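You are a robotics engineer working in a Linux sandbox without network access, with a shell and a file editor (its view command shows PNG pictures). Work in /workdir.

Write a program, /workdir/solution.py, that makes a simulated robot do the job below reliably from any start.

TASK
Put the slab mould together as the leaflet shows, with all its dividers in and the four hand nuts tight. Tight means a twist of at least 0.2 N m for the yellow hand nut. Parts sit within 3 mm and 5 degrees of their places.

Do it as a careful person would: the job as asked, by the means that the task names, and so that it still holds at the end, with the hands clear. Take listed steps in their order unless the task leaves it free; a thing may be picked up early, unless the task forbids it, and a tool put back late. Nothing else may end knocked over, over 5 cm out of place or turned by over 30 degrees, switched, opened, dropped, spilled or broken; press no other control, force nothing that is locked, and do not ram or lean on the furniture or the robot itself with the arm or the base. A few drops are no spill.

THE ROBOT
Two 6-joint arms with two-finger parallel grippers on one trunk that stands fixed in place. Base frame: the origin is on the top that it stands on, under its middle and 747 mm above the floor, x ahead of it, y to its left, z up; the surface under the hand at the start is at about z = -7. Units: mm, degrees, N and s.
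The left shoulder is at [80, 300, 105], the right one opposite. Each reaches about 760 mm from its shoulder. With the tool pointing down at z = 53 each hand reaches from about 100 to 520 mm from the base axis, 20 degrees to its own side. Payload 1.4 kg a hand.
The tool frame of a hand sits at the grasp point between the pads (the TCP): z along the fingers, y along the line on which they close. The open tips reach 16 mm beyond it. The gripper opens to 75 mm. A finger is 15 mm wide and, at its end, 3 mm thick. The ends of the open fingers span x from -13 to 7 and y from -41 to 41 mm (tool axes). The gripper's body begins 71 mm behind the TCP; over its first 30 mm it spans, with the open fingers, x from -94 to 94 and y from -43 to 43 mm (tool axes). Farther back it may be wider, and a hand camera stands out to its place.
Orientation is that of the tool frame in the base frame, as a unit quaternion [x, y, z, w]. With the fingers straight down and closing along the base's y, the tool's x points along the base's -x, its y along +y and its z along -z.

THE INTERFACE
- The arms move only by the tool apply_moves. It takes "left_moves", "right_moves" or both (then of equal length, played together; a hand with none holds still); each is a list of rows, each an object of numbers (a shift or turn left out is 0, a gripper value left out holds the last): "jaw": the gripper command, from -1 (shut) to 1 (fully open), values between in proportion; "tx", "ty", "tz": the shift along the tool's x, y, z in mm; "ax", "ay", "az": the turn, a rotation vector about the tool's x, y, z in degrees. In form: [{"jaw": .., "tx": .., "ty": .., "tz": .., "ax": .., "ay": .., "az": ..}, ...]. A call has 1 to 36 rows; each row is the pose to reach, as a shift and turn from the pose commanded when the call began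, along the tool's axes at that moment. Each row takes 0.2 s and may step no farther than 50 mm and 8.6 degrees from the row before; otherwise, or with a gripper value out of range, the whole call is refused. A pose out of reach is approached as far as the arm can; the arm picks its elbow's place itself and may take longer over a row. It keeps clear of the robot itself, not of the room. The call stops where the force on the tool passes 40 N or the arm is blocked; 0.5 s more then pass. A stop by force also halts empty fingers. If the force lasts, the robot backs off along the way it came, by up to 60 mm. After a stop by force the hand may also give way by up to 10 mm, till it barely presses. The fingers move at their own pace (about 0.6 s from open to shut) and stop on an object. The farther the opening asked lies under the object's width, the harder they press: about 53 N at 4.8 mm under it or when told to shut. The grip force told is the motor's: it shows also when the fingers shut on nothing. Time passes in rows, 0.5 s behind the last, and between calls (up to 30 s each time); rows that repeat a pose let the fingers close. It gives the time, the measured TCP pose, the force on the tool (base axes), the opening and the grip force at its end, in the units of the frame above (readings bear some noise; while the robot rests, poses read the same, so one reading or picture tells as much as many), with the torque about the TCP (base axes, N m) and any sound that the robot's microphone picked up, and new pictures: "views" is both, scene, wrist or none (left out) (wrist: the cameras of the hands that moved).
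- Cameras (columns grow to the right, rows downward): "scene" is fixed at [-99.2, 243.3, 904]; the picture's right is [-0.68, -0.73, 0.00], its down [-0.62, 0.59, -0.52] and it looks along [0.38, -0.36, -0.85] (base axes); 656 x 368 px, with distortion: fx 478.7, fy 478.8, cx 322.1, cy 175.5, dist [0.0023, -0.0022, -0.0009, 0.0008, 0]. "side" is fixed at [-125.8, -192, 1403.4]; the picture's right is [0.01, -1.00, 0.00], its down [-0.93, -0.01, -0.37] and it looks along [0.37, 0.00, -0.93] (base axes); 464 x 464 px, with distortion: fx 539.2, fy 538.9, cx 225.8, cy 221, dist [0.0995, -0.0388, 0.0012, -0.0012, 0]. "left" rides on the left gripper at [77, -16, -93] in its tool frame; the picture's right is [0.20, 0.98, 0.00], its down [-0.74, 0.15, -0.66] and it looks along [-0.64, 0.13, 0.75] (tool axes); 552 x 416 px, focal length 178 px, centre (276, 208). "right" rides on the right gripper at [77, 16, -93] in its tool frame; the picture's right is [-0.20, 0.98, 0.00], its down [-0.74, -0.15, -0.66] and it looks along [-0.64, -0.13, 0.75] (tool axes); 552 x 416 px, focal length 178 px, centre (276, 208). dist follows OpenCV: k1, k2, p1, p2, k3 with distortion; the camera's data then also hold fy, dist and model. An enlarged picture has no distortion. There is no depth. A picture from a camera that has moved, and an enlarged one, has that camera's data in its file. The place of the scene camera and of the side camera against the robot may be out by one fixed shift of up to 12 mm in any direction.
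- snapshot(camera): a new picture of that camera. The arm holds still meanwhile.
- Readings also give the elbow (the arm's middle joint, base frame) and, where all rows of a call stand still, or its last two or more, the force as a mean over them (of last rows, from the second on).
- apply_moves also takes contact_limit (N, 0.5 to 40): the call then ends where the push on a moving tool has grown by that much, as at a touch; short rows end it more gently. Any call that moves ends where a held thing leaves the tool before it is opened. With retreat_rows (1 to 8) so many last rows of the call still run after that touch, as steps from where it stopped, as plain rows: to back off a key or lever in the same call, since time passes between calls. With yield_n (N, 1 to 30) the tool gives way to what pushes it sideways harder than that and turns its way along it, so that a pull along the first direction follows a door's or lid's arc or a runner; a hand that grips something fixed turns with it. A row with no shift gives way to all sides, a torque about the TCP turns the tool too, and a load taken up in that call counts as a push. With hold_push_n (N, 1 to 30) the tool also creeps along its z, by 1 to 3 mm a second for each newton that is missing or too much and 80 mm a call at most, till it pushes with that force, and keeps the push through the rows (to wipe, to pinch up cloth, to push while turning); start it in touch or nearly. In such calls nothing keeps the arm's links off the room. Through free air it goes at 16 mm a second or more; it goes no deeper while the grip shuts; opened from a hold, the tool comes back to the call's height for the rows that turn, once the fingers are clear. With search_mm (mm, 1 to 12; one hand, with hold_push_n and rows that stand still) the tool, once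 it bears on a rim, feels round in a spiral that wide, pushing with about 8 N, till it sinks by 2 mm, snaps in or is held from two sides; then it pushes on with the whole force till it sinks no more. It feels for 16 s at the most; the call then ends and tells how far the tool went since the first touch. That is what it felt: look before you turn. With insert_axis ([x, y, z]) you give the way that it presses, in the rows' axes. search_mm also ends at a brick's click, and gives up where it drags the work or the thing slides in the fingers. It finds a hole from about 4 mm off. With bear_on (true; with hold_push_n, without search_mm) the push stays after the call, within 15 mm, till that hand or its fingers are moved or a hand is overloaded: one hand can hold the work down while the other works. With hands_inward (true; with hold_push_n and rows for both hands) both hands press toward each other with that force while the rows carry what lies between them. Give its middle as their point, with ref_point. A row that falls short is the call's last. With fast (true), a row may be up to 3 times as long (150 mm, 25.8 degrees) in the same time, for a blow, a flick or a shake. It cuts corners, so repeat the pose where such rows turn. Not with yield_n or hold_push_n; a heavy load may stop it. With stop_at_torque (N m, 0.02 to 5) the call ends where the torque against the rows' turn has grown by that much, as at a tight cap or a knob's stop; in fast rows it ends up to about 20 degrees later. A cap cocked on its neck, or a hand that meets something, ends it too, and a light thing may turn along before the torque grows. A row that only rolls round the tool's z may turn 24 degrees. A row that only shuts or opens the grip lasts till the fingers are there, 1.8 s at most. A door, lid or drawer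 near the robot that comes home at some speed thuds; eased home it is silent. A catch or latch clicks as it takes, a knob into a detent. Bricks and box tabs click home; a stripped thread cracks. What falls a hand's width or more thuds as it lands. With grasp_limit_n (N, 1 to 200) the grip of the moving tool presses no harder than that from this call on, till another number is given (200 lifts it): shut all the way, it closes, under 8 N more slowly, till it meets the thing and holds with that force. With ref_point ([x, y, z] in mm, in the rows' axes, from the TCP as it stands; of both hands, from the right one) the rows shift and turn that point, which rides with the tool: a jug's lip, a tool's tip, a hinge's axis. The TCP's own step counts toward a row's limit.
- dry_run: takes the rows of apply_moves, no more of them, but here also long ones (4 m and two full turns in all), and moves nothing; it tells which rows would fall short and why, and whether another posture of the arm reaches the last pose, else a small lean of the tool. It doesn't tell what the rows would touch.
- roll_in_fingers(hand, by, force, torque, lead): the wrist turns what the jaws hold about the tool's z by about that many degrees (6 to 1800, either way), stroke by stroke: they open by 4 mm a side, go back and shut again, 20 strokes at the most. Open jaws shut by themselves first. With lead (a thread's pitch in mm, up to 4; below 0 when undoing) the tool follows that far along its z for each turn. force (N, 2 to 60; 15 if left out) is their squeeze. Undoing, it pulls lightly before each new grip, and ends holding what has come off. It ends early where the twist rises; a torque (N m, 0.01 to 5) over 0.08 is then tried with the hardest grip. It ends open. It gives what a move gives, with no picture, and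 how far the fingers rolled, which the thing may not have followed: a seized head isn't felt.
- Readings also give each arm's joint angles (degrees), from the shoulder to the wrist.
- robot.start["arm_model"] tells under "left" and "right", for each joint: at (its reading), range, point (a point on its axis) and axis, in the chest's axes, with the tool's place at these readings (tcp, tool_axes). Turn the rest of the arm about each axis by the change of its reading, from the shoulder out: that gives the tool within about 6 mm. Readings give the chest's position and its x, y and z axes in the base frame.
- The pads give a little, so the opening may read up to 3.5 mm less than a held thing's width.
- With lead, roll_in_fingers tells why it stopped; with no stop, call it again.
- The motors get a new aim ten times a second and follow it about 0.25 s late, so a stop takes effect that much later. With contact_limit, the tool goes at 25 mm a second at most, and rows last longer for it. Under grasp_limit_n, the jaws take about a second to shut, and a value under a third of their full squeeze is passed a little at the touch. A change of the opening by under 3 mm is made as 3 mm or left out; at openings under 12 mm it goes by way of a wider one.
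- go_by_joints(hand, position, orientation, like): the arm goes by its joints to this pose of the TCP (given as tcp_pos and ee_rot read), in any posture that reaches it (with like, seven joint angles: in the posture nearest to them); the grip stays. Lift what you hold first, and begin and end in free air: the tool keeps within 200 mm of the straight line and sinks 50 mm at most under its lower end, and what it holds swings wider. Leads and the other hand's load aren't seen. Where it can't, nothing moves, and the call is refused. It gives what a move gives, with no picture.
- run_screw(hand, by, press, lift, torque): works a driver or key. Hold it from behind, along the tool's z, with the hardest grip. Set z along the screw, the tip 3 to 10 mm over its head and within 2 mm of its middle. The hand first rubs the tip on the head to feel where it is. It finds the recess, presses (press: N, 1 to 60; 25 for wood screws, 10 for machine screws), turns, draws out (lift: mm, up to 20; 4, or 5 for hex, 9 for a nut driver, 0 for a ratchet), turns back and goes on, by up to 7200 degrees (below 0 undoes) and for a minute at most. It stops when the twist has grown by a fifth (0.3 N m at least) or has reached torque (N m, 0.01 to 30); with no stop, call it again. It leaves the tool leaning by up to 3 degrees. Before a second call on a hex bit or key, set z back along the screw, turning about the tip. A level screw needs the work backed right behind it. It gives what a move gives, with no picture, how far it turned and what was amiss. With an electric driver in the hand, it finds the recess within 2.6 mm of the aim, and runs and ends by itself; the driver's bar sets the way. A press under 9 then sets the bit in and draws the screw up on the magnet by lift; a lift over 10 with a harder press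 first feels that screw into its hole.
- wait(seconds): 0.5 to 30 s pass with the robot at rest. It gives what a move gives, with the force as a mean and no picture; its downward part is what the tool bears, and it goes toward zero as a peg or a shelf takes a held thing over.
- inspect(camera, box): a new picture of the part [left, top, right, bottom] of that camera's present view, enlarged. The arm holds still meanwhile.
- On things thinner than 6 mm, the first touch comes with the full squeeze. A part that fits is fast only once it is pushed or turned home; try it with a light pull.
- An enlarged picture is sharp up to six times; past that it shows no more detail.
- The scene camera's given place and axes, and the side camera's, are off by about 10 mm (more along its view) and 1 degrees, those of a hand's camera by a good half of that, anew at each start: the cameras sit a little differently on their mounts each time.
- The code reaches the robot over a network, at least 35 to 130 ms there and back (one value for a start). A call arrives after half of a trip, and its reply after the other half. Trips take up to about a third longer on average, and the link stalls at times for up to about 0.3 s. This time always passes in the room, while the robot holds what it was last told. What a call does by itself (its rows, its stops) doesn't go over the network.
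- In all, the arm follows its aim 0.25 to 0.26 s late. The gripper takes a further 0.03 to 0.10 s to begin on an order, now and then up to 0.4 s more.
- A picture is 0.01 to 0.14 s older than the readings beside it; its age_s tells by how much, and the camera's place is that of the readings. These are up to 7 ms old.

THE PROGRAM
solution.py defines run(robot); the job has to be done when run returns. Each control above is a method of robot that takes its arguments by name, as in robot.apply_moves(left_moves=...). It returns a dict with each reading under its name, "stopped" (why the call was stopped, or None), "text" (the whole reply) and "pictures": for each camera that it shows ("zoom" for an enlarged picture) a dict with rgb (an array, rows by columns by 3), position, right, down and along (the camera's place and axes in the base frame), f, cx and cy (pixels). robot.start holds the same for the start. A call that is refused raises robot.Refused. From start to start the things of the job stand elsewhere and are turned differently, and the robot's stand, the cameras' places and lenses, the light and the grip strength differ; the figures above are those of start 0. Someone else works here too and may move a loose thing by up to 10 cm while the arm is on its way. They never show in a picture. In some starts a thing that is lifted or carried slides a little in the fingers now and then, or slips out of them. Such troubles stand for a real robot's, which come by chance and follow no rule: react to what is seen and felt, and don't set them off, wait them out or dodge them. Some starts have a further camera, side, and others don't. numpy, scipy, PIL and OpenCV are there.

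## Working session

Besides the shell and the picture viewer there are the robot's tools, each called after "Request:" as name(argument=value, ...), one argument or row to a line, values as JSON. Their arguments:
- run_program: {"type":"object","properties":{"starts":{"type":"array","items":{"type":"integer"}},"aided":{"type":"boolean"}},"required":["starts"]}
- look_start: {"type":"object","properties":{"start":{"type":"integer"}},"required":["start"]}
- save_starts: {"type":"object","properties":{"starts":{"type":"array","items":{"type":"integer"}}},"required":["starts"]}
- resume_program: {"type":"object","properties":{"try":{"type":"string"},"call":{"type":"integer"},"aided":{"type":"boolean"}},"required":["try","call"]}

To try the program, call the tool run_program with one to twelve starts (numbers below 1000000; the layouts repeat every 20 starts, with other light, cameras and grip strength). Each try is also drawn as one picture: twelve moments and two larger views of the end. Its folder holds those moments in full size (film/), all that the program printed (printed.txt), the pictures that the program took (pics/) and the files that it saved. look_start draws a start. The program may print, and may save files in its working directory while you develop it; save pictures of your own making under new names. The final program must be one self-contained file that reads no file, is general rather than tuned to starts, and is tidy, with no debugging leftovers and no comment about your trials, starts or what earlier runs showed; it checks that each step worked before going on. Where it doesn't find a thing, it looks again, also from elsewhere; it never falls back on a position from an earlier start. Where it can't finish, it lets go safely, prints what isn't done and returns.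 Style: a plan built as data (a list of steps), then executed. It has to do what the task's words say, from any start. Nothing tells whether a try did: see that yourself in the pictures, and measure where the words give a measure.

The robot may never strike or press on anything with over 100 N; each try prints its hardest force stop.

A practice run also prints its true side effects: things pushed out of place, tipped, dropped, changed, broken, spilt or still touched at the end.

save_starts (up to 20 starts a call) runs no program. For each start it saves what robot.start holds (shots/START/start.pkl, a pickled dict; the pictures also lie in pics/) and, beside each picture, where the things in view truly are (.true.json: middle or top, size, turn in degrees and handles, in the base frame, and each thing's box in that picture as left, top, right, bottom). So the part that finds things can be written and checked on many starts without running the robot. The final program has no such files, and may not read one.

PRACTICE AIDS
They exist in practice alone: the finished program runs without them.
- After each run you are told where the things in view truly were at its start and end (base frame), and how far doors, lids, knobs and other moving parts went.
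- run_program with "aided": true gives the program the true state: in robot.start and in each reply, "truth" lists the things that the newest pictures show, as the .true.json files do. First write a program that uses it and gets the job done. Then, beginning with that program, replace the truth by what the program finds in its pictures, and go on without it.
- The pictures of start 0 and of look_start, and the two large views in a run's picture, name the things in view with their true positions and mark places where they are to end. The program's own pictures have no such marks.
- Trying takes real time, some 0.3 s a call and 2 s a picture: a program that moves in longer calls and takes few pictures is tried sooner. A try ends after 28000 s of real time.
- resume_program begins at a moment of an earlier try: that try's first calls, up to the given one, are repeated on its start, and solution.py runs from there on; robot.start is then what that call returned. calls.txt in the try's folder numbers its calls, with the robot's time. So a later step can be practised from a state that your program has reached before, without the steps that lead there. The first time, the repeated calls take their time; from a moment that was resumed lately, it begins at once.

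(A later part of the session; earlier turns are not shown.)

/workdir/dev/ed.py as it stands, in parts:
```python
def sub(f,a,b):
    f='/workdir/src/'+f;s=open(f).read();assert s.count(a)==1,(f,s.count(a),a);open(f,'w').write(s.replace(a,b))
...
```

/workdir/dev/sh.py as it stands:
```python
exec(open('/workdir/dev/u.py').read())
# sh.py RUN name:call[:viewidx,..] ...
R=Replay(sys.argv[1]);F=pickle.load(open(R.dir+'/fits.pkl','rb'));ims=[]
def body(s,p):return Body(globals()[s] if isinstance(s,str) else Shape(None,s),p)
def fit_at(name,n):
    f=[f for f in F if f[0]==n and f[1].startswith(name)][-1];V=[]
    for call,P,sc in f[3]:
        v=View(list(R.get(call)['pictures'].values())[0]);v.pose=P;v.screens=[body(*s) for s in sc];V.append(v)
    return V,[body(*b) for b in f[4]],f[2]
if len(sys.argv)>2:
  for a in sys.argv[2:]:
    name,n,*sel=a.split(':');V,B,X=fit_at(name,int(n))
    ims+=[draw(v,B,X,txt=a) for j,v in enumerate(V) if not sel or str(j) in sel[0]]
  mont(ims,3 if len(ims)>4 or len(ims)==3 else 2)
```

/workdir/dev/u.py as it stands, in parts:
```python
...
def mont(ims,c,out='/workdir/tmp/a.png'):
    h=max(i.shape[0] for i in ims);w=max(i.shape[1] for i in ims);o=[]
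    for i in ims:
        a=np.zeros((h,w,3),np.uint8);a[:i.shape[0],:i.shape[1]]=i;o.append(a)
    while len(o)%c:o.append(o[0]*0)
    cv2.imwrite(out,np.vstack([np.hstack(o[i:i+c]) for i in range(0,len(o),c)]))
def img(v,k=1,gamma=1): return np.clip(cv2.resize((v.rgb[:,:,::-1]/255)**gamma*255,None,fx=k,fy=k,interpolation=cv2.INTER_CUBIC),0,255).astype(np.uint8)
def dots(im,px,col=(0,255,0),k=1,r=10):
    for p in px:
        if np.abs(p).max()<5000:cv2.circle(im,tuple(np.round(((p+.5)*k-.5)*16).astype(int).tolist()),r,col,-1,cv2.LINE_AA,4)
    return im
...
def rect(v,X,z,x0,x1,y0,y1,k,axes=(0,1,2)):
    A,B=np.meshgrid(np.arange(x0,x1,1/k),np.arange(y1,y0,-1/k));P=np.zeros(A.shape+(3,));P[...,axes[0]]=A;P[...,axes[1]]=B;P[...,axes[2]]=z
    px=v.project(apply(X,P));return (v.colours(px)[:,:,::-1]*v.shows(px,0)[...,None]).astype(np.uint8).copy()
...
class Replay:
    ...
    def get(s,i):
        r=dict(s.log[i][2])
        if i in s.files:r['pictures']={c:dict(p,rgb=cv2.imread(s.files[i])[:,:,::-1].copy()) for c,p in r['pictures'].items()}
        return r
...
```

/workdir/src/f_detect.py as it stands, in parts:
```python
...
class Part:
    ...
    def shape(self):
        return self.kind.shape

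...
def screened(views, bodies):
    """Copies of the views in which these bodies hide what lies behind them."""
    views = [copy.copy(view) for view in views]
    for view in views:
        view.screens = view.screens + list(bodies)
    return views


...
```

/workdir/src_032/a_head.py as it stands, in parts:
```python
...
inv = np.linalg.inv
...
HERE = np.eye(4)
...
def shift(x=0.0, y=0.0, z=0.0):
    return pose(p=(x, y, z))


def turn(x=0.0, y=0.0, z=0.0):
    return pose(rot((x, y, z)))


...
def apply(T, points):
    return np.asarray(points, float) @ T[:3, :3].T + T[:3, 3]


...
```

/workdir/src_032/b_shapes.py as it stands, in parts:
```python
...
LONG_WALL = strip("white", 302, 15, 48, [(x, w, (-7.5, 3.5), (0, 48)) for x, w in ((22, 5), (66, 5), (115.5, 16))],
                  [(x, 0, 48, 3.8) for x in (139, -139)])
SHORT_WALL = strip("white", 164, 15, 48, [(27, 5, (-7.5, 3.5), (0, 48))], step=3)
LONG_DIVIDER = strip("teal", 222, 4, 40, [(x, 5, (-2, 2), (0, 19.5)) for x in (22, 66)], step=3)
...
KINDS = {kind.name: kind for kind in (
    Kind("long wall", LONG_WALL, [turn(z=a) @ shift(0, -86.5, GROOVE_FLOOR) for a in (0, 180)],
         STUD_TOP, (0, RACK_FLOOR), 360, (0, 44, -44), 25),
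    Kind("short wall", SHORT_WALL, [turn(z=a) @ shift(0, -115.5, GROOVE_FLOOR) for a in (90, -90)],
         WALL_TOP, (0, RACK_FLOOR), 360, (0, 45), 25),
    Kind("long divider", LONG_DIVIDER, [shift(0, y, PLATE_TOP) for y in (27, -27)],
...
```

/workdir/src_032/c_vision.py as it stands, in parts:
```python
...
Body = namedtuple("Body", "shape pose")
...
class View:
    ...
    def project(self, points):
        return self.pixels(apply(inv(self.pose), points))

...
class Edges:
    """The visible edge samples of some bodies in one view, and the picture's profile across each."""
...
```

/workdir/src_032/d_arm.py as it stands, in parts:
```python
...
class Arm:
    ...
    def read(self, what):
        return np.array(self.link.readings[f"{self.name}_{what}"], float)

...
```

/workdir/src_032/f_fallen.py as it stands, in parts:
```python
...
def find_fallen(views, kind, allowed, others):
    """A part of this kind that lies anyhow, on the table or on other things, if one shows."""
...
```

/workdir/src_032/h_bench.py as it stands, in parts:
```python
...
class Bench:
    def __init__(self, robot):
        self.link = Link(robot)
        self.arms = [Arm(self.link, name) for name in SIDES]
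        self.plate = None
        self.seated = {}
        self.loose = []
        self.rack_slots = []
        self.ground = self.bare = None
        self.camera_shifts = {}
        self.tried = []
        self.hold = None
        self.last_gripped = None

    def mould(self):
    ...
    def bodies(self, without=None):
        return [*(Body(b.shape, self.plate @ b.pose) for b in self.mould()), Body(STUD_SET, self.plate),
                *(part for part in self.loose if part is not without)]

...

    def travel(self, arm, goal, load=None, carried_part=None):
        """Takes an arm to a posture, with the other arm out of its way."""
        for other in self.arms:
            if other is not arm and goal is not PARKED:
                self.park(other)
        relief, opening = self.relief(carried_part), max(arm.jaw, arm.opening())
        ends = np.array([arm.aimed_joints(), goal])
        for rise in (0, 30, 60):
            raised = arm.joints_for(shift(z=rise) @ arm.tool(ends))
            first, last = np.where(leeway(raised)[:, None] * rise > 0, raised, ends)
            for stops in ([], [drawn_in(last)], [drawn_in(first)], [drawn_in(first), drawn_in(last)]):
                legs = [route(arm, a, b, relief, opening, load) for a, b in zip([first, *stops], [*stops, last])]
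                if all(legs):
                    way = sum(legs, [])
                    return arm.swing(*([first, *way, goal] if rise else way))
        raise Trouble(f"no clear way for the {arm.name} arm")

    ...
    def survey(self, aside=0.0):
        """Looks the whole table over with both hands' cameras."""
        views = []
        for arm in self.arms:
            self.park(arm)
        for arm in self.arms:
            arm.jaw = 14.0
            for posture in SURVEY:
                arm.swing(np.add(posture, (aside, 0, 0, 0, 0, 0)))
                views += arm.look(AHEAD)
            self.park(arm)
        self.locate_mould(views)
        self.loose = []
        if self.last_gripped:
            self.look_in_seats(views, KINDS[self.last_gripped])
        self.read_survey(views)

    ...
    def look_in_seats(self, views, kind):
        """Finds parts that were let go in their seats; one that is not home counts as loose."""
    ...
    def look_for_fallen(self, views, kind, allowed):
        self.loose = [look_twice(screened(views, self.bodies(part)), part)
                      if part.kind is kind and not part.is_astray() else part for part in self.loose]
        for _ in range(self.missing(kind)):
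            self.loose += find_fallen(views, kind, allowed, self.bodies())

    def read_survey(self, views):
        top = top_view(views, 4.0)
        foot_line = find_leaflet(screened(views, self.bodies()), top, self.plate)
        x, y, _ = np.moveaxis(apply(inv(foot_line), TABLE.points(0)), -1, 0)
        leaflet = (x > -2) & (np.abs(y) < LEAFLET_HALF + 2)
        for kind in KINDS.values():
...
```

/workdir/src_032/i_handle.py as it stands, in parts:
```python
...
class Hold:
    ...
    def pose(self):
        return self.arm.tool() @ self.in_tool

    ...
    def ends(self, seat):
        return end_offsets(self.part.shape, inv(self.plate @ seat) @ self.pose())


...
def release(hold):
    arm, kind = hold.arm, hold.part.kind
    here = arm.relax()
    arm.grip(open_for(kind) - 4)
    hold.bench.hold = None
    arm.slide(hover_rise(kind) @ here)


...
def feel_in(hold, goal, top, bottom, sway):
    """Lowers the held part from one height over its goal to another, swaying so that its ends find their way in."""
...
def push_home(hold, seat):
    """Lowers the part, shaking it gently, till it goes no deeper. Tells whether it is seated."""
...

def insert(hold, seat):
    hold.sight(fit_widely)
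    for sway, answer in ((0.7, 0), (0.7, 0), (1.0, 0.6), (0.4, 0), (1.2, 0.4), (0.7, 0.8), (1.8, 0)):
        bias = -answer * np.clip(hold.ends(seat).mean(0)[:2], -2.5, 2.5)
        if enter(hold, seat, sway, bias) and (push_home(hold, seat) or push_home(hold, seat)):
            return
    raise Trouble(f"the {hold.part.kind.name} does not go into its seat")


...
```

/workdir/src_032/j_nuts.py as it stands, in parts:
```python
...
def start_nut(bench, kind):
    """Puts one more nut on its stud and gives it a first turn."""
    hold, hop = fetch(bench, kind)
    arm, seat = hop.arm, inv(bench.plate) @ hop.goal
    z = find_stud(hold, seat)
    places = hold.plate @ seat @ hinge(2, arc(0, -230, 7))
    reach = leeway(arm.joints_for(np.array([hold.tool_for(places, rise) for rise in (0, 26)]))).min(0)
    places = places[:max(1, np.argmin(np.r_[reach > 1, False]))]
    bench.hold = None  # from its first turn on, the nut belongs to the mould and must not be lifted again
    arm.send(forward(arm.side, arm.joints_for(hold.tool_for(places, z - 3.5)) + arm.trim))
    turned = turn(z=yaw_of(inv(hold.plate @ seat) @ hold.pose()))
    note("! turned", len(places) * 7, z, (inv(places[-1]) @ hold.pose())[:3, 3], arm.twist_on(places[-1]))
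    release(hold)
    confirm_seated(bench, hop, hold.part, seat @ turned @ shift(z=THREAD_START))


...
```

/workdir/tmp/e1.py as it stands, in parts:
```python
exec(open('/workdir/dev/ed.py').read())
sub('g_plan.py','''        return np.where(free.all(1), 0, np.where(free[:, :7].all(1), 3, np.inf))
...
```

```bash
cd /workdir && python3 dev/sh.py 032_start113 sight:636 sight:1233:1 && ls -la tmp/*.png | sort -k6,8 | tail -3; cat dev/u.py
```

```text
-rw-r--r-- 1 agent agent 1264447 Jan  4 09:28 tmp/b.png
-rw-r--r-- 1 agent agent 2475382 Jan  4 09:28 tmp/c.png
-rw-r--r-- 1 agent agent 1436114 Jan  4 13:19 tmp/a.png
import sys,glob,pickle,json,time
for _f in sorted(glob.glob('/workdir/src/[a-y]_*.py')): exec(compile(open(_f).read(),_f,'exec'))
np.set_printoptions(suppress=True,linewidth=170,precision=2)
def load(path):
    d=json.load(open(path+'.json'));d['rgb']=cv2.imread(path+'.png')[:,:,::-1].copy();return View(d)
def mont(ims,c,out='/workdir/tmp/a.png'):
    h=max(i.shape[0] for i in ims);w=max(i.shape[1] for i in ims);o=[]
    for i in ims:
        a=np.zeros((h,w,3),np.uint8);a[:i.shape[0],:i.shape[1]]=i;o.append(a)
    while len(o)%c:o.append(o[0]*0)
    cv2.imwrite(out,np.vstack([np.hstack(o[i:i+c]) for i in range(0,len(o),c)]))
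def img(v,k=1,gamma=1): return np.clip(cv2.resize((v.rgb[:,:,::-1]/255)**gamma*255,None,fx=k,fy=k,interpolation=cv2.INTER_CUBIC),0,255).astype(np.uint8)
def dots(im,px,col=(0,255,0),k=1,r=10):
    for p in px:
        if np.abs(p).max()<5000:cv2.circle(im,tuple(np.round(((p+.5)*k-.5)*16).astype(int).tolist()),r,col,-1,cv2.LINE_AA,4)
    return im
def draw(v,bodies,X,im=None,k=1,txt=None):
    if im is None: im=img(v,k)
    e=Edges(v,bodies,X)
    if len(e.points):
        pl,st=e.candidates(3,2);ok=np.abs(pl).min(1)<.8
        dots(im,e.pixels[ok],(0,255,0),k);dots(im,e.pixels[~ok],(0,0,255),k)
    if txt:cv2.putText(im,txt,(3,14),0,.5,(0,255,255),1)
    return im
def rect(v,X,z,x0,x1,y0,y1,k,axes=(0,1,2)):
    A,B=np.meshgrid(np.arange(x0,x1,1/k),np.arange(y1,y0,-1/k));P=np.zeros(A.shape+(3,));P[...,axes[0]]=A;P[...,axes[1]]=B;P[...,axes[2]]=z
    px=v.project(apply(X,P));return (v.colours(px)[:,:,::-1]*v.shows(px,0)[...,None]).astype(np.uint8).copy()
def bundle(groups,make,g,free,rounds=3,pri=None):
    """groups: list of [views,X]; make(g)->Shape with the same cut topology."""
    g=np.array(g,float)
    for it in range(rounds):
        sh=make(g);B=[Body(sh,np.eye(4))];H=np.eye(len(free))*1e-2;b=np.zeros(len(free));dc=[];sup=[]
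        for j in free:
            e=g.copy();e[j]+=.01;dc.append([(c2-c)/.01 for c,c2 in zip(cuts(sh),cuts(make(e)))])
        for G in groups:
            f=fit_pose(G[0],B,G[1],spread(2,2,2,1,1,1),search=False);G[1]=f.pose;sup.append(f.support);A=[];r=[];w=[]
            for v in G[0]:
                e=Edges(v,B,G[1])
                if not len(e.points):continue
                m,J=e.offsets(G[1]);gap,wt=nearest_steps(*e.candidates(4,3),m,1.5 if it<rounds-2 else .8)
                Jg=np.stack([(J[:,:3]*np.stack([np.interp(e.points[:,a],cuts(sh)[a],d[a]) for a in range(3)],1)).sum(1) for d in dc],1)
                A.append(np.c_[J,Jg]);r.append(gap);w.append(wt)
            if not A:continue
            A,r,w=map(np.concatenate,(A,r,w));M=A.T@(A*w[:,None]);y=A.T@(w*r);K=M[6:,:6]@inv(M[:6,:6]+np.eye(6)*1e-2)
            H+=M[6:,6:]-K@M[:6,6:];b+=y[6:]-K@y[:6]
        g[free]+=np.linalg.solve(H,b);print(g,round(np.mean(sup),3))
    print('sd',np.sqrt(np.diag(inv(H))));return g
def cuts(sh): return [np.unique(sh.boxes[:,a].round(6)) for a in range(3)]
def pv(l): return View(list(l['pics'].values())[0])
def grid(im,x0,y1,k,st=5):
    for a in range(-1000,1000,st):
        X=int(round((a-x0)*k));Y=int(round((y1-a)*k))
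        if 0<=X<im.shape[1]:im[::5,X]=(255,0,0);cv2.putText(im,str(a),(X,10),0,.35,(0,255,0))
        if 0<=Y<im.shape[0]:im[Y,::5]=(255,0,0);cv2.putText(im,str(a),(0,Y),0,.35,(0,255,0))
    return im
class Replay:
    """Plays a recorded run back, call by call."""
    class Refused(Exception):pass
    def __init__(s,run):
        s.dir=glob.glob(f'/workdir/runs/{run}*')[0];s.start,s.log=pickle.load(open(s.dir+'/log.pkl','rb'));s.i=0
        fs=sorted(glob.glob(s.dir+'/pics/*.png'),key=lambda f:int(f.split('/')[-1].split('_')[0]))
        idx=[i for i,l in enumerate(s.log) if l[2].get('pictures')];s.files=dict(zip(idx,fs[-len(idx):]))
    def get(s,i):
        r=dict(s.log[i][2])
        if i in s.files:r['pictures']={c:dict(p,rgb=cv2.imread(s.files[i])[:,:,::-1].copy()) for c,p in r['pictures'].items()}
        return r
    def __getattr__(s,name):
        def f(**k):
            assert s.log[s.i][0]==name,(s.i,s.log[s.i][0],name);s.i+=1;return s.get(s.i-1)
        return f
def offline_arm(name,d):
    a=Arm.__new__(Arm);a.name=name;a.side=SIDES[name];a.given_mount=d['mount'];a.errors=d['errors'];a.errors_cov=d['cov'];a.sightings=[(s,shift(z=3)@c,w) for s,c,w in d['sightings']];a.tips=list(d['tips']);a.jaw=75.;a.calibrate();return a
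def survey(run):
    R=Replay(run);S=pickle.load(open(R.dir+'/survey.pkl','rb'));arms={n:offline_arm(n,S[n]) for n in SIDES};V=[]
    for n,a in arms.items():
        for i,st,op in S[n]['V']:
            v=View(list(R.get(i)['pictures'].values())[0]);v.state,v.opening,v.arm=st,op,a;a.place_view(v);V.append(v)
    for a in arms.values():
        a.cast=colour_cast([v for v in V[::2] if v.arm is a],S['plate'])
        for v in V:
            if v.arm is a:v.rgb/=a.cast
    return R,S,arms,V
import gzip
def state(run,n):
    d=pickle.load(gzip.open(f'/workdir/runs/{run}/state_{n}.gz'));b=Bench.__new__(Bench);b.arms=[]
    for x in d['arms']:a=Arm.__new__(Arm);a.__dict__.update(x);b.arms.append(a)
    for a in b.arms:a.calibrate()
    b.plate=d['plate'];b.seated={k:Body(KINDS[k[0]].shape,v) for k,v in d['seated'].items()};b.loose=[Part(KINDS[n],p) for n,p in d['loose']]
    b.rack_slots=d['rack_slots'];b.ground=d['ground'].astype(np.float32);b.bare=d['bare'];b.camera_shifts=d.get('camera_shifts',{});b.hold=None;b.tried=[];b.last_gripped=None;return b
def views_of(R,b,i0,i1):
    class L:readings=dict(R.start)
    V=[]
    for a in b.arms:a.link=L
    for i in range(i1):
        if i>=i0 and R.log[i][0] in('snapshot','inspect') and R.log[i][1]['camera'] in SIDES:
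            a=b.arms[R.log[i][1]['camera']=='right'];v=View(list(R.get(i)['pictures'].values())[0]);v.state,v.opening,v.call=a.state(),a.opening(),i;v.rgb/=a.cast;a.place_view(v);V.append(v)
        elif R.log[i][0] not in('snapshot','inspect'):L.readings.update(R.log[i][2])
    return V
def states(run):return sorted(int(x.split('_')[-1][:-3]) for x in glob.glob(f'/workdir/runs/{run}/state_*.gz'))
def state_at(run,n):return state(run,max(x for x in states(run) if x<=n))
def note(*a):print('   ',*[np.round(x,2) if isinstance(x,(float,np.ndarray)) else (f'sup {x.support:.2f} n {x.count}' if isinstance(x,Fit) else '' if isinstance(x,list) else x) for x in a])
def calls(run,i0,i1):
    R=Replay(run)
    for i in range(i0,min(i1,len(R.log))):
        n,k,r=R.log[i]
        if n in('snapshot','inspect'):continue
        for s in SIDES:
            if s+'_moves' in k:print(i+1,s[0],len(k[s+'_moves']),r.get('time'),r.get(s+'_tcp_pos'),r.get(s+'_joint angles'),r.get(s+'_grip_width'),r.get(s+'_wrist_force'),r.get('stopped') or r.get('refused') or '')
def topim(b,V,z=13):
    top=top_view(V,z);im=np.clip(top[...,::-1]*90,0,255).astype(np.uint8).copy()
    im[(cv2.morphologyEx((b.ground>0).astype(np.uint8),cv2.MORPH_GRADIENT,np.ones((2,2)))>0)]=(255,0,0)
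    for p in b.loose:
        c=apply(p.pose,corners(p.shape,3));cv2.polylines(im,[cv2.convexHull(((c[:,1::-1]-TABLE.low[::-1])/2).astype(np.int32))],True,(0,255,0))
    return im[::-1,::-1].copy()
def survey_at(run,n=None):
    n=n or states(run)[0];b=state_at(run,n);return b,views_of(Replay(run),b,n-100,n)[-40:]
def aims_of(run):
    R=Replay(run);rd=lambda r,s:pose(Rotation.from_quat(r[s+'_ee_rot']).as_matrix(),r[s+'_tcp_pos']);A={s:rd(R.start,s) for s in SIDES}
    for i,(n,k,r) in enumerate(R.log):
        for s in SIDES:
            if s+'_moves' in k and 'refused' not in r:
                W=np.array([A[s]@twist([row[a] for a in ('tx','ty','tz','ax','ay','az')]) for row in k[s+'_moves']])
                A[s]=rd(r,s) if r['stopped'] or 'out of reach' in r['text'] else W[-1]
                yield i+1,s,backward(SIDES[s],W),np.delete(r[s+'_joint angles'],2),r
```

View /workdir/tmp/a.png

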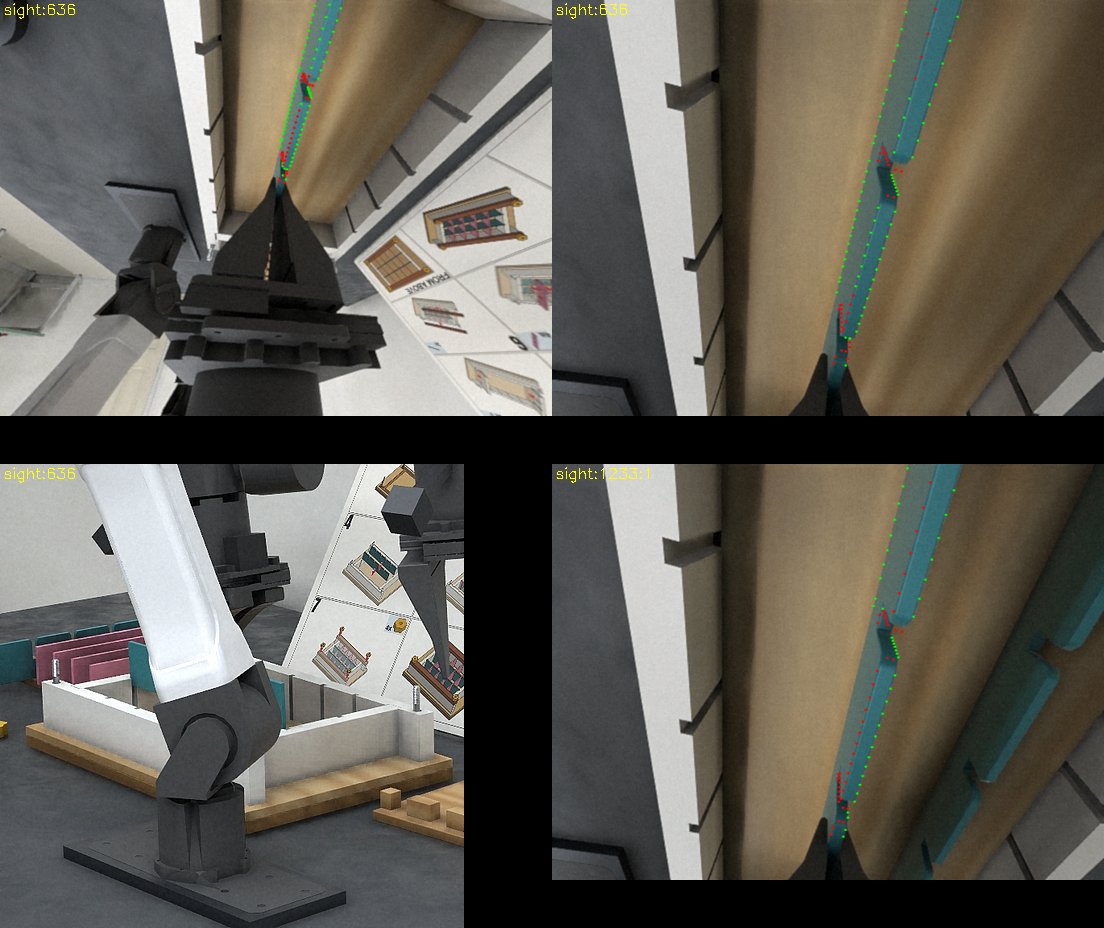

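```bash
cd /workdir && cat > /tmp/e.py <<'E'
exec(open('/workdir/dev/ed.py').read())
sub('h_bench.py',"        self.last_gripped = None\n","        self.last_held = None\n")
sub('h_bench.py',"""    def travel(self, arm, goal,""",'''    def end_hold(self):
        """Notes how the held part stood when it left the fingers."""
        if self.hold:
            self.last_held = Part(KINDS[self.hold.part.kind.name], self.hold.pose())
        self.hold = None

    def travel(self, arm, goal,''')
sub('h_bench.py',"""        if self.last_gripped:
            self.look_in_seats(views, KINDS[self.last_gripped])""","""        if self.last_held:
            self.look_in_seats(views, self.last_held.kind)""")
sub('h_bench.py',"""        if self.last_gripped:
            self.look_for_fallen(views, KINDS[self.last_gripped], ~leaflet""","""        if self.last_held:
            self.look_for_fallen(views, self.last_held.kind, ~leaflet""")
sub('h_bench.py',"""            self.loose += find_fallen(views, kind, allowed, self.bodies())
""","""            self.loose += find_fallen(views, kind, allowed, self.bodies())
        # A wall on its side doesn't show which edge is its top, but it still points about the way in which it was held.
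        for part in self.loose:
            on_side = part.kind is kind and kind.period == 360 and part.pose[2, 2] < 0.75
            if on_side and part.pose[:3, 0] @ self.last_held.pose[:3, 0] < 0:
                part.pose = part.pose @ shift(z=part.shape.high[2]) @ turn(y=180)
""")
sub('i_handle.py',"    hold.bench.hold = None\n","    hold.bench.end_hold()\n")
sub('j_nuts.py',"    bench.hold = None  # from","    bench.end_hold()  # from")
sub('k_run.py',"    bench.hold = None\n","    bench.end_hold()\n")
sub('i_handle.py',"""def insert(hold, seat):""",'''def work_deeper(hold, seat):
    """Sways a part that has stuck on its way in, and pushes again. Tells whether it is then seated."""
    height = hold.ends(seat)[:, 2].mean()
    if height > 5:
        feel_in(hold, hold.plate @ seat, height + 2, height - 7, 2.2)
    return push_home(hold, seat)


def insert(hold, seat):''')
sub('i_handle.py',"(push_home(hold, seat) or push_home(hold, seat))","(push_home(hold, seat) or work_deeper(hold, seat))")
E
python3 /tmp/e.py; sed -i 's/last_gripped=None/last_held=None/' dev/rec.py dev/u.py; grep -ln last_gripped dev/*.py src/*; python3 dev/build.py dev/m2.py "STATE='/workdir/runs/032_start113/state_583.gz';PLAN=PLAN[:8]"
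```

```text
dev/m5.py
dev/pl.py
src/i_handle.py
2782 lines
```

Request:
resume_program(
  try="032_start113",
  call=583,
)

```text
start 113: the program ran to its end; ended at 1130 s after 455 calls; force stops 0; side effects: none; picture: runs/033_start113/film.png
truly, at the start (base frame, mm): long mould wall middle [316.0, -427.0, 23.0], turned 3.0 degrees; short mould wall middle [311.0, -343.0, 23.0], turned 3.0 degrees; long mould wall middle [314.0, -385.0, 23.0], turned 3.0 degrees; short mould wall middle [309.0, -301.0, 23.0], turned 3.0 degrees; long divider middle [351.0, 279.0, 19.0], turned -3.0 degrees; long divider middle [349.0, 247.0, 19.0], turned -3.0 degrees; short divider middle [347.0, 215.0, 19.0], turned -3.0 degrees; short divider middle [346.0, 183.0, 19.0], turned -3.0 degrees; short divider middle [344.0, 151.0, 19.0], turned -3.0 degrees; short divider middle [343.0, 119.0, 19.0], turned -3.0 degrees; clamp bar middle [334.0, -535.0, -3.0], turned -1.0 degrees; clamp bar middle [351.0, -607.0, -3.0], turned -10.0 degrees; yellow hand nut middle [545.0, 302.0, -3.0], turned -26.0 degrees; yellow hand nut middle [492.0, 317.0, -3.0], turned 6.0 degrees; yellow hand nut middle [574.0, 158.0, -3.0], turned 89.0 degrees; yellow hand nut middle [153.0, 123.0, -3.0], turned 66.0 degrees
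truly, at the end (base frame, mm): long mould wall middle [169.0, -87.0, 27.0], turned -93.0 degrees; short mould wall middle [250.0, -207.0, 27.0], turned -3.0 degrees; long mould wall middle [342.0, -96.0, 27.0], turned 87.0 degrees; short mould wall middle [260.0, 24.0, 27.0], turned 177.0 degrees; long divider middle [228.0, -89.0, 31.0], turned -93.0 degrees; long divider middle [282.0, -93.0, 31.0], turned -93.0 degrees; short divider middle [348.0, 216.0, 19.0], turned -3.0 degrees; short divider middle [346.0, 184.0, 19.0], turned -3.0 degrees; short divider middle [344.0, 152.0, 19.0], turned -3.0 degrees; short divider middle [343.0, 120.0, 19.0], turned -3.0 degrees; clamp bar middle [334.0, -535.0, -3.0], turned -1.0 degrees; clamp bar middle [351.0, -607.0, -3.0], turned -10.0 degrees; yellow hand nut middle [545.0, 302.0, -3.0], turned -26.0 degrees; yellow hand nut middle [492.0, 317.0, -3.0], turned 6.0 degrees; yellow hand nut middle [574.0, 158.0, -3.0], turned 89.0 degrees; yellow hand nut middle [153.0, 123.0, -3.0], turned 66.0 degrees
put in long divider 1: the long divider does not go into its seat
real s 614 cpu 38 calls 455
```

```bash
cd /workdir && sed -i '/bench.last_gripped = part.kind.name/d' src/i_handle.py; grep -v "mould\|sight sup" runs/033_start113/notes.txt | cut -c1-200 | head -90
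```

```text
1 hop long divider left [  0.     0.    37.92  10.99  -0.   179.66] 0 [225.5  -99.27  20.  ]
6 part sup 0.85 n 176 sd [0.39 0.27 0.56 0.36 0.38 0.07] [-0.99  0.9   0.61 -0.11  0.05 -0.19]
11 gripped 3.1 [-0.78 -0.    0.62 -0.    0.03 -0.  ]
23 held 0.59 [-6.27 -1.21 -0.88  0.    1.32 -0.24]
34 held 0.63 [-1.63 -0.68 -3.12  0.15  0.53 -0.24]
34 lined up [ 4.82  0.56 45.68  4.84  1.02 43.17]
44 held 0.66 [-1.4  -0.84 -3.6   0.16  0.29 -0.31]
44 at mouth [ 0.81  0.14 -5.46  0.81  0.97 -6.41] [ 0.8 -2.2  0.9]
45 down [ 1.88  0.35 30.61  1.88  0.59 30.59] [-0.2  0.1  3.3]
46 down [ 1.22  0.11 26.36  1.22 -0.28 27.21] [-0.2 -2.9  4.3]
47 down [ 0.49  0.09 22.84  0.49 -0.55 23.56] [ 0.9 -2.8  4.2]
48 down [-0.11  0.06 19.05 -0.11  0.67 19.88] [-0.5 -3.1  2.8]
49 down [-0.36  0.1  16.38 -0.35  1.37 17.54] [ 0.9 -2.5  3.5]
50 down [ 0.77 -0.4  13.24  0.77 -0.29 13.76] [ 0.7 -2.1  3.3]
51 down [ 0.63 -0.46 12.31  0.63 -0.39 13.71] [ 0.3 -2.2  5.7]
60 held 0.62 [  0.22  -0.38  -0.67   0.12 -10.39  -0.35]
60 end [ 0.36 -0.2  36.25  3.95 -0.21 -3.49]
62 down [-2.69 -0.7  16.41 -2.67 -1.18 19.46] [-0.6 -0.2  4. ]
72 held 0.66 [  5.24  -0.73   0.49   0.13 -20.78  -0.38]
72 end [ 0.96 -0.63 36.73  4.1  -1.85 -0.44]
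83 held 0.61 [  5.2   -0.69  -0.37   0.21 -21.28  -0.27]
83 lined up [ 0.04 -0.08 44.7   0.05 -0.59 42.46]
93 held 0.61 [  5.22  -0.69  -0.33   0.23 -21.34  -0.27]
93 at mouth [ 0.75 -0.39 -2.91  0.76 -0.52 -1.91] [-0.4 -0.3  0.3]
104 held 0.62 [  5.37  -0.7   -0.47   0.23 -21.42  -0.26]
104 lined up [-0.13 -0.28 45.8  -0.13 -0.95 45.75]
114 held 0.61 [  5.21  -0.69  -0.4    0.22 -21.38  -0.25]
114 at mouth [-0.88  0.77 -2.89 -0.87  0.3  -1.25] [-0.4 -0.7  0.8]
124 held 0.61 [  5.23  -0.69  -0.38   0.21 -21.36  -0.27]
124 lined up [-0.    0.29 44.15  0.   -0.35 43.78]
134 held 0.61 [  5.43  -0.82  -0.43   0.19 -21.44  -0.33]
134 at mouth [ 0.55 -0.47 -2.96  0.55 -1.01 -1.88] [0.2 0.6 1.2]
145 held 0.6 [  5.3   -0.71  -0.47   0.23 -21.46  -0.25]
145 lined up [-0.03  0.12 44.69 -0.03  0.57 44.56]
155 held 0.62 [  5.15  -0.81  -0.4    0.19 -21.31  -0.27]
155 at mouth [-1.18  0.34 -3.13 -1.18 -0.21 -1.51] [ 0.3 -0.8  1.7]
166 held 0.62 [  5.34  -0.68  -0.33   0.2  -21.42  -0.28]
166 lined up [ 0.24 -0.14 45.49  0.24  0.94 44.88]
176 held 0.62 [  5.22  -0.82  -0.34   0.22 -21.31  -0.27]
176 at mouth [-0.06 -0.32 -3.16 -0.04 -1.06 -0.35] [-0.9  0.3  0.8]
187 held 0.61 [  5.33  -0.7   -0.45   0.24 -21.5   -0.26]
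187 lined up [ 0.05  0.97 45.5   0.05  1.25 45.32]
198 held 0.61 [  5.97  -1.57   0.87   0.02 -21.31  -0.32]
198 at mouth [-0.06 -1.3  -2.37 -0.05 -1.57  0.17] [ 1.2 -1.5  0.4]
198 ! TROUBLE 856.8 the long divider does not go into its seat
203 set down [-6.11 -0.16 11.68  0.06  1.66  0.23]
298 ! in seat long divider 0 0.1 142 [-0.16  2.62 27.36 -2.08  5.2  -0.5 ]
298 ! in seat long divider 1 0.11 131 [ 1.51  0.29 43.45 -1.36  0.54  0.12]
298 ! twice long divider 0.82 0.82 [0.45 0.24 0.   0.   0.   0.12]
298 ! twice long divider 0.79 0.79 [ 0.07 -0.19  0.    0.    0.   -0.02]
298 hop long divider left [  0.     0.    39.02  34.35  -0.   176.69] 1 [ 279.5  -102.07   20.  ]
302 part sup 0.81 n 172 sd [0.56 0.29 0.51 0.4  0.37 0.07] [-0.12  0.94 -0.78  0.04  0.05 -0.39]
307 gripped 3.1 [-0.38 -0.    0.09 -0.    0.05 -0.  ]
319 held 0.62 [-2.01  0.1   0.79 -0.66  0.09 -0.23]
330 held 0.59 [-1.26 -0.42 -0.27 -0.29  0.87 -0.3 ]
330 lined up [ 0.52  0.07 42.77  0.55  0.31 46.33]
341 held 0.59 [-1.93 -1.05  1.13 -0.63  0.64 -0.37]
341 at mouth [ 0.14 -1.18 -5.55  0.15 -0.55 -6.86] [-0.5  1.1 -0.5]
342 down [ 0.8  -0.77 22.63  0.8  -1.01 21.73] [-1.   1.6  0.2]
343 down [ 0.83 -0.18 10.31  0.83 -0.54  9.82] [-0.1  0.5 -0.1]
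344 down [-1.33 -0.36 -0.01 -1.33  0.2   1.09] [ 1.7 -1.7  1.1]
345 down [-1.43 -1.1  -0.88 -1.42 -0.95  0.76] [1.3 0.2 2.3]
354 held 0.59 [-2.02 -0.36  1.43 -0.57 -0.43  0.04]
354 end [-1.41  0.31  1.65 -1.4  -0.8  -0.68]
367 left [-0.62  0.61  0.16 -0.62  0.17 -0.4 ]
367 === STATE put in long divider 1 1052.5
367 hop long divider left [  0.     0.    37.92  10.99  -0.   179.66] 0 [226.3  -99.39  20.  ]
371 part sup 0.66 n 170 sd [0.37 0.28 0.68 0.38 0.37 0.07] [-1.44  0.16 -1.22  0.17  0.02 -0.13]
376 gripped 3.2 [-0.15 -0.    0.46  0.   -0.17 -0.  ]
387 held 0.64 [-1.1  -0.32  1.92 -0.32  0.61 -0.45]
398 held 0.64 [-1.14 -0.09  2.17 -0.42  0.62 -0.34]
398 lined up [-0.66  1.35 45.79 -0.66  2.28 46.82]
409 held 0.63 [-1.01  0.12  1.74 -0.39  0.32 -0.26]
409 at mouth [ 1.98 -0.47 -1.56  1.98 -0.96 -2.66] [ 0.2 -2.2  1.6]
420 held 0.66 [-0.96 -0.14  2.14 -0.43  0.31 -0.29]
420 lined up [-0.01 -0.64 44.9  -0.01 -1.04 44.8 ]
430 held 0.63 [-0.93 -0.29  1.78 -0.49  0.13 -0.21]
430 at mouth [ 0.31  0.19 -7.28  0.31  0.03 -8.73] [ 0.3  0.4 -0.4]
431 down [ 0.59 -0.37 19.73  0.59 -1.25 19.84] [ 1.1 -1.3 -1.2]
432 down [-0.34  0.41  7.75 -0.34  0.8   8.2 ] [0.2 0.8 1.1]
433 down [-0.22 -0.19 -0.24 -0.22  0.15  0.41] [-0.3  0.1  2.1]
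434 down [ 0.03  0.11 -0.27  0.04  0.03  1.27] [-1.   1.6  0.5]
443 held 0.6 [-0.39 -0.01  2.73 -0.34 -0.23 -0.25]
443 end [0.79 0.12 1.89 0.79 0.34 1.7 ]
455 left [ 1.05 -0.36 -0.56  1.05  0.01  0.07]
455 === STATE put in long divider 2 1129.1
```

```bash
cd /workdir && cat > /tmp/z.py <<'E'
import sys
items=[a.split(':') for a in sys.argv[1:]];out=[]
for run_,n in items:
    sys.argv=['x',run_];exec(open('/workdir/dev/sh.py').read())
    V,B,X=fit_at('sight',int(n))
    for v in V[2:]:
        sc=v.screens;v.screens=[s for s in sc if s.shape in (SHORT_WALL,LONG_WALL)]
        k=3;im=img(v,k);e=Edges(v,B,X);dots(im,e.pixels,(0,0,255),k,14)
        for s in v.screens:
            if s.shape is SHORT_WALL:
                v2=screened([v],[])[0];v2.screens=[t for t in v.screens if t is not s];dots(im,Edges(v2,[Body(s.shape,HERE)],s.pose).pixels,(0,200,0),k,10)
        c=(v.project(X[:3,3])*k).astype(int);out.append(im[max(c[1]-250,0):c[1]+250,max(c[0]-400,0):c[0]+400])
    print(run_,n,len(V),[ (i,R.log[i][0],R.log[i][1].get('camera')) for i in range(int(n)-8,int(n))])
    for i in range(int(n)-8,int(n)):
        if R.log[i][0]=='inspect' and R.log[i][1]['camera'] in('scene','side'):out.append(cv2.imread(R.files[i]))
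mont(out,3)
E
python3 /tmp/z.py 032_start113:636 033_start113:93; grep "^63[0-6] mould" runs/032_start113/notes.txt
```

```text
032_start113 636 3 [(628, 'snapshot', 'left'), (629, 'inspect', 'left'), (630, 'snapshot', 'scene'), (631, 'inspect', 'scene'), (632, 'snapshot', 'side'), (633, 'inspect', 'side'), (634, 'snapshot', 'right'), (635, 'inspect', 'right')]
033_start113 93 3 [(85, 'snapshot', 'left'), (86, 'inspect', 'left'), (87, 'snapshot', 'scene'), (88, 'inspect', 'scene'), (89, 'snapshot', 'side'), (90, 'inspect', 'side'), (91, 'snapshot', 'right'), (92, 'inspect', 'right')]
630 mould sup 0.77 n 630 [ 0.24 -0.6   0.36  0.12 -0.16  0.03]
632 mould:scene sup 1.00 n 22 [ 0.03 -0.02  0.07 -0.    0.    0.  ]
634 mould:side sup 0.87 n 650 [ 0.23 -0.04 -0.13 -0.   -0.01 -0.01]
636 mould:right sup 0.96 n 155 [-0.04  0.17 -1.26  0.11  0.07 -0.1 ]
```

View /workdir/tmp/a.png

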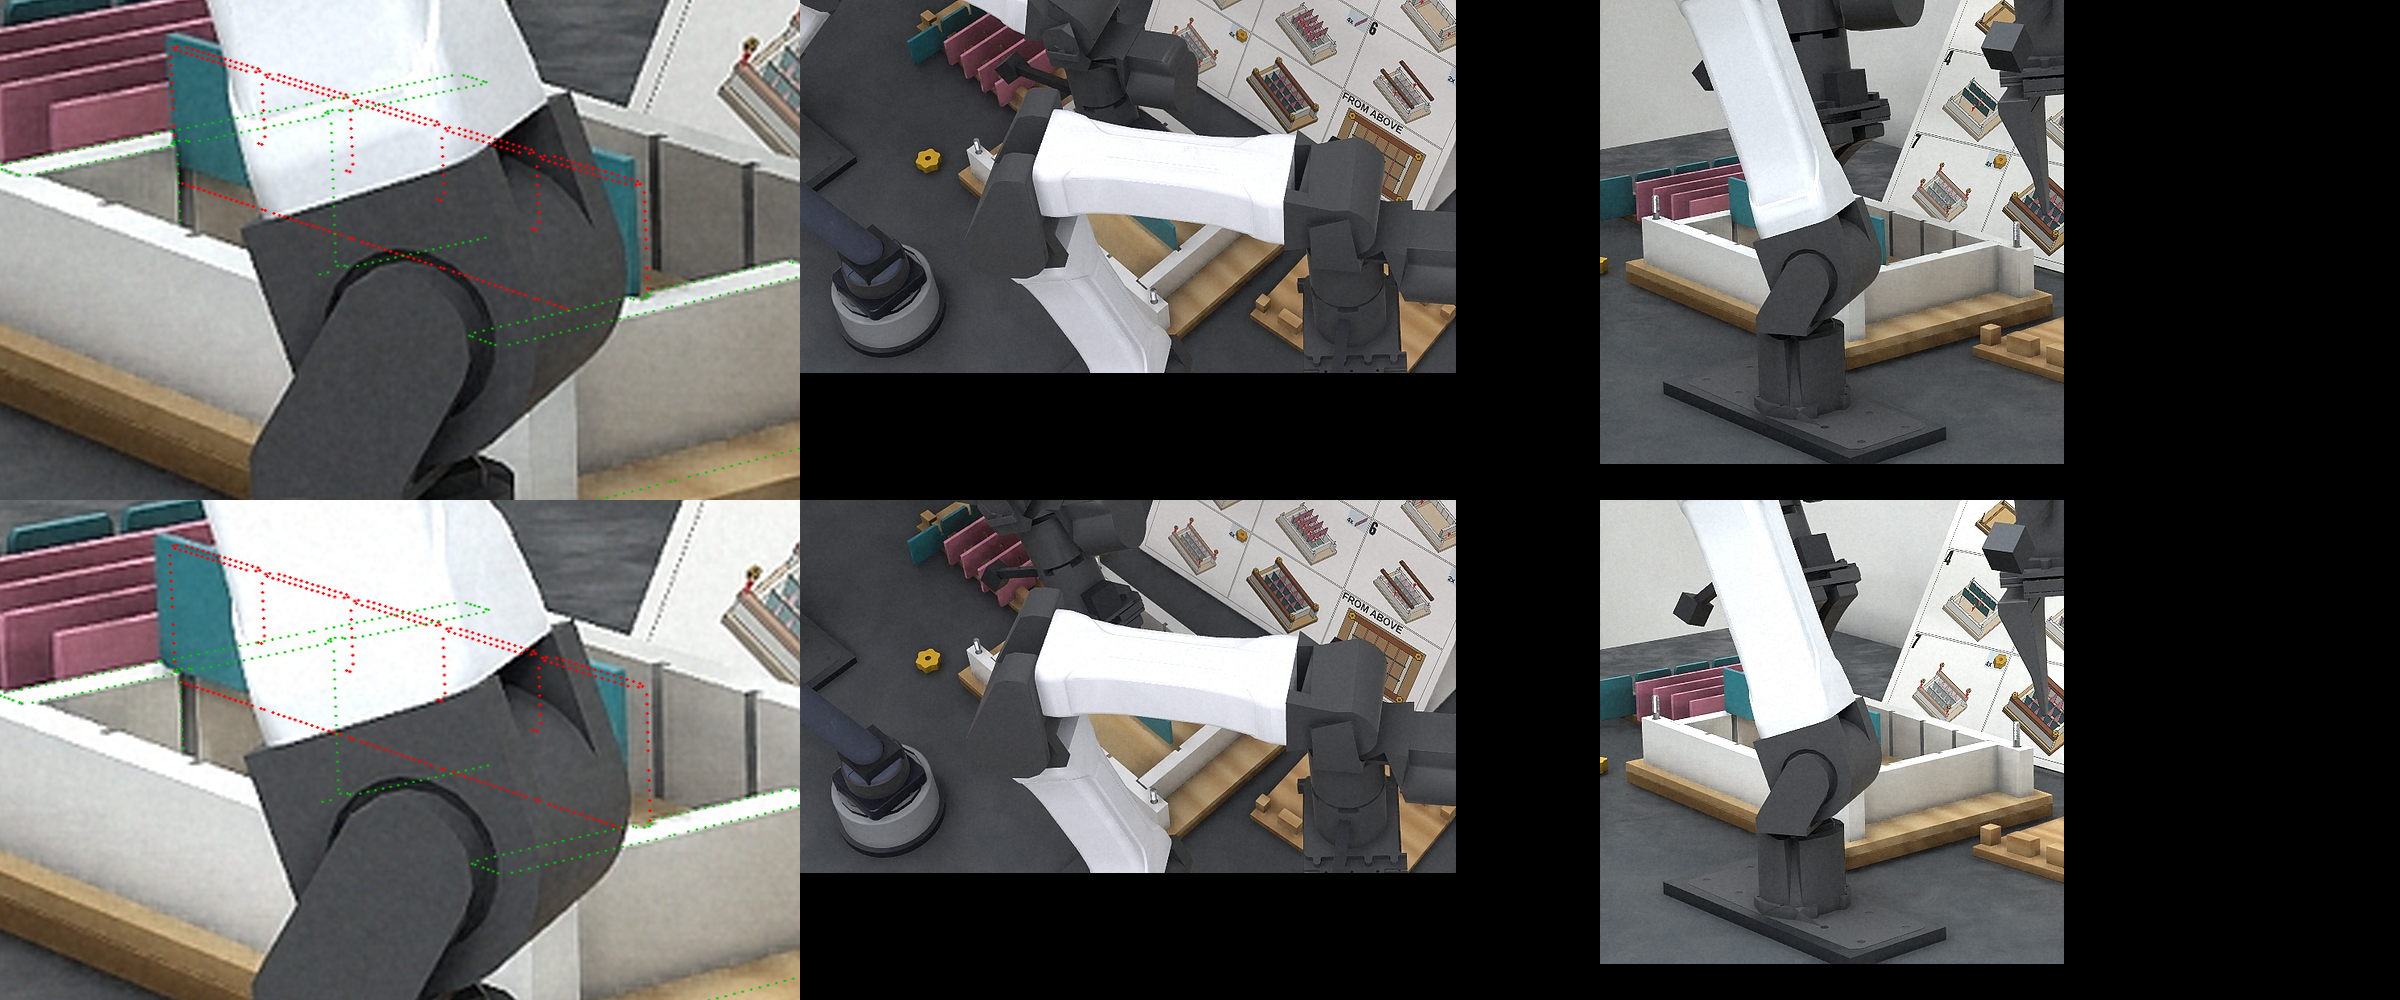

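```bash
cd /workdir && cat > /tmp/z.py <<'E'
import sys
out=[]
for run_,name,n,idx in (('032_start113','sight',1259,1),('032_start123','sight',941,1),('032_start123','sight',872,1)):
    sys.argv=['x',run_];exec(open('/workdir/dev/sh.py').read())
    V,B,X=fit_at(name,n)
    for v in V[1:]:
        P=[s.pose for s in v.screens if s.shape is LONG_DIVIDER]
        for T in P[:1]:
            y=2*np.sign(apply(inv(T),v.pose[:3,3])[1])
            im=rect(v,T,y,-115,115,10,48,8,(0,2,1));im=np.clip(im*1.6,0,255).astype(np.uint8)
            for x in (22,-22,66,-66):
                for s in(-2.5,2.5):im[64::6,int((x+s+115)*8)]=(0,0,255)
            im[64,::6]=(0,0,255);out.append(im)
mont(out,1)
E
python3 /tmp/z.py
```

```text
(no output)
```

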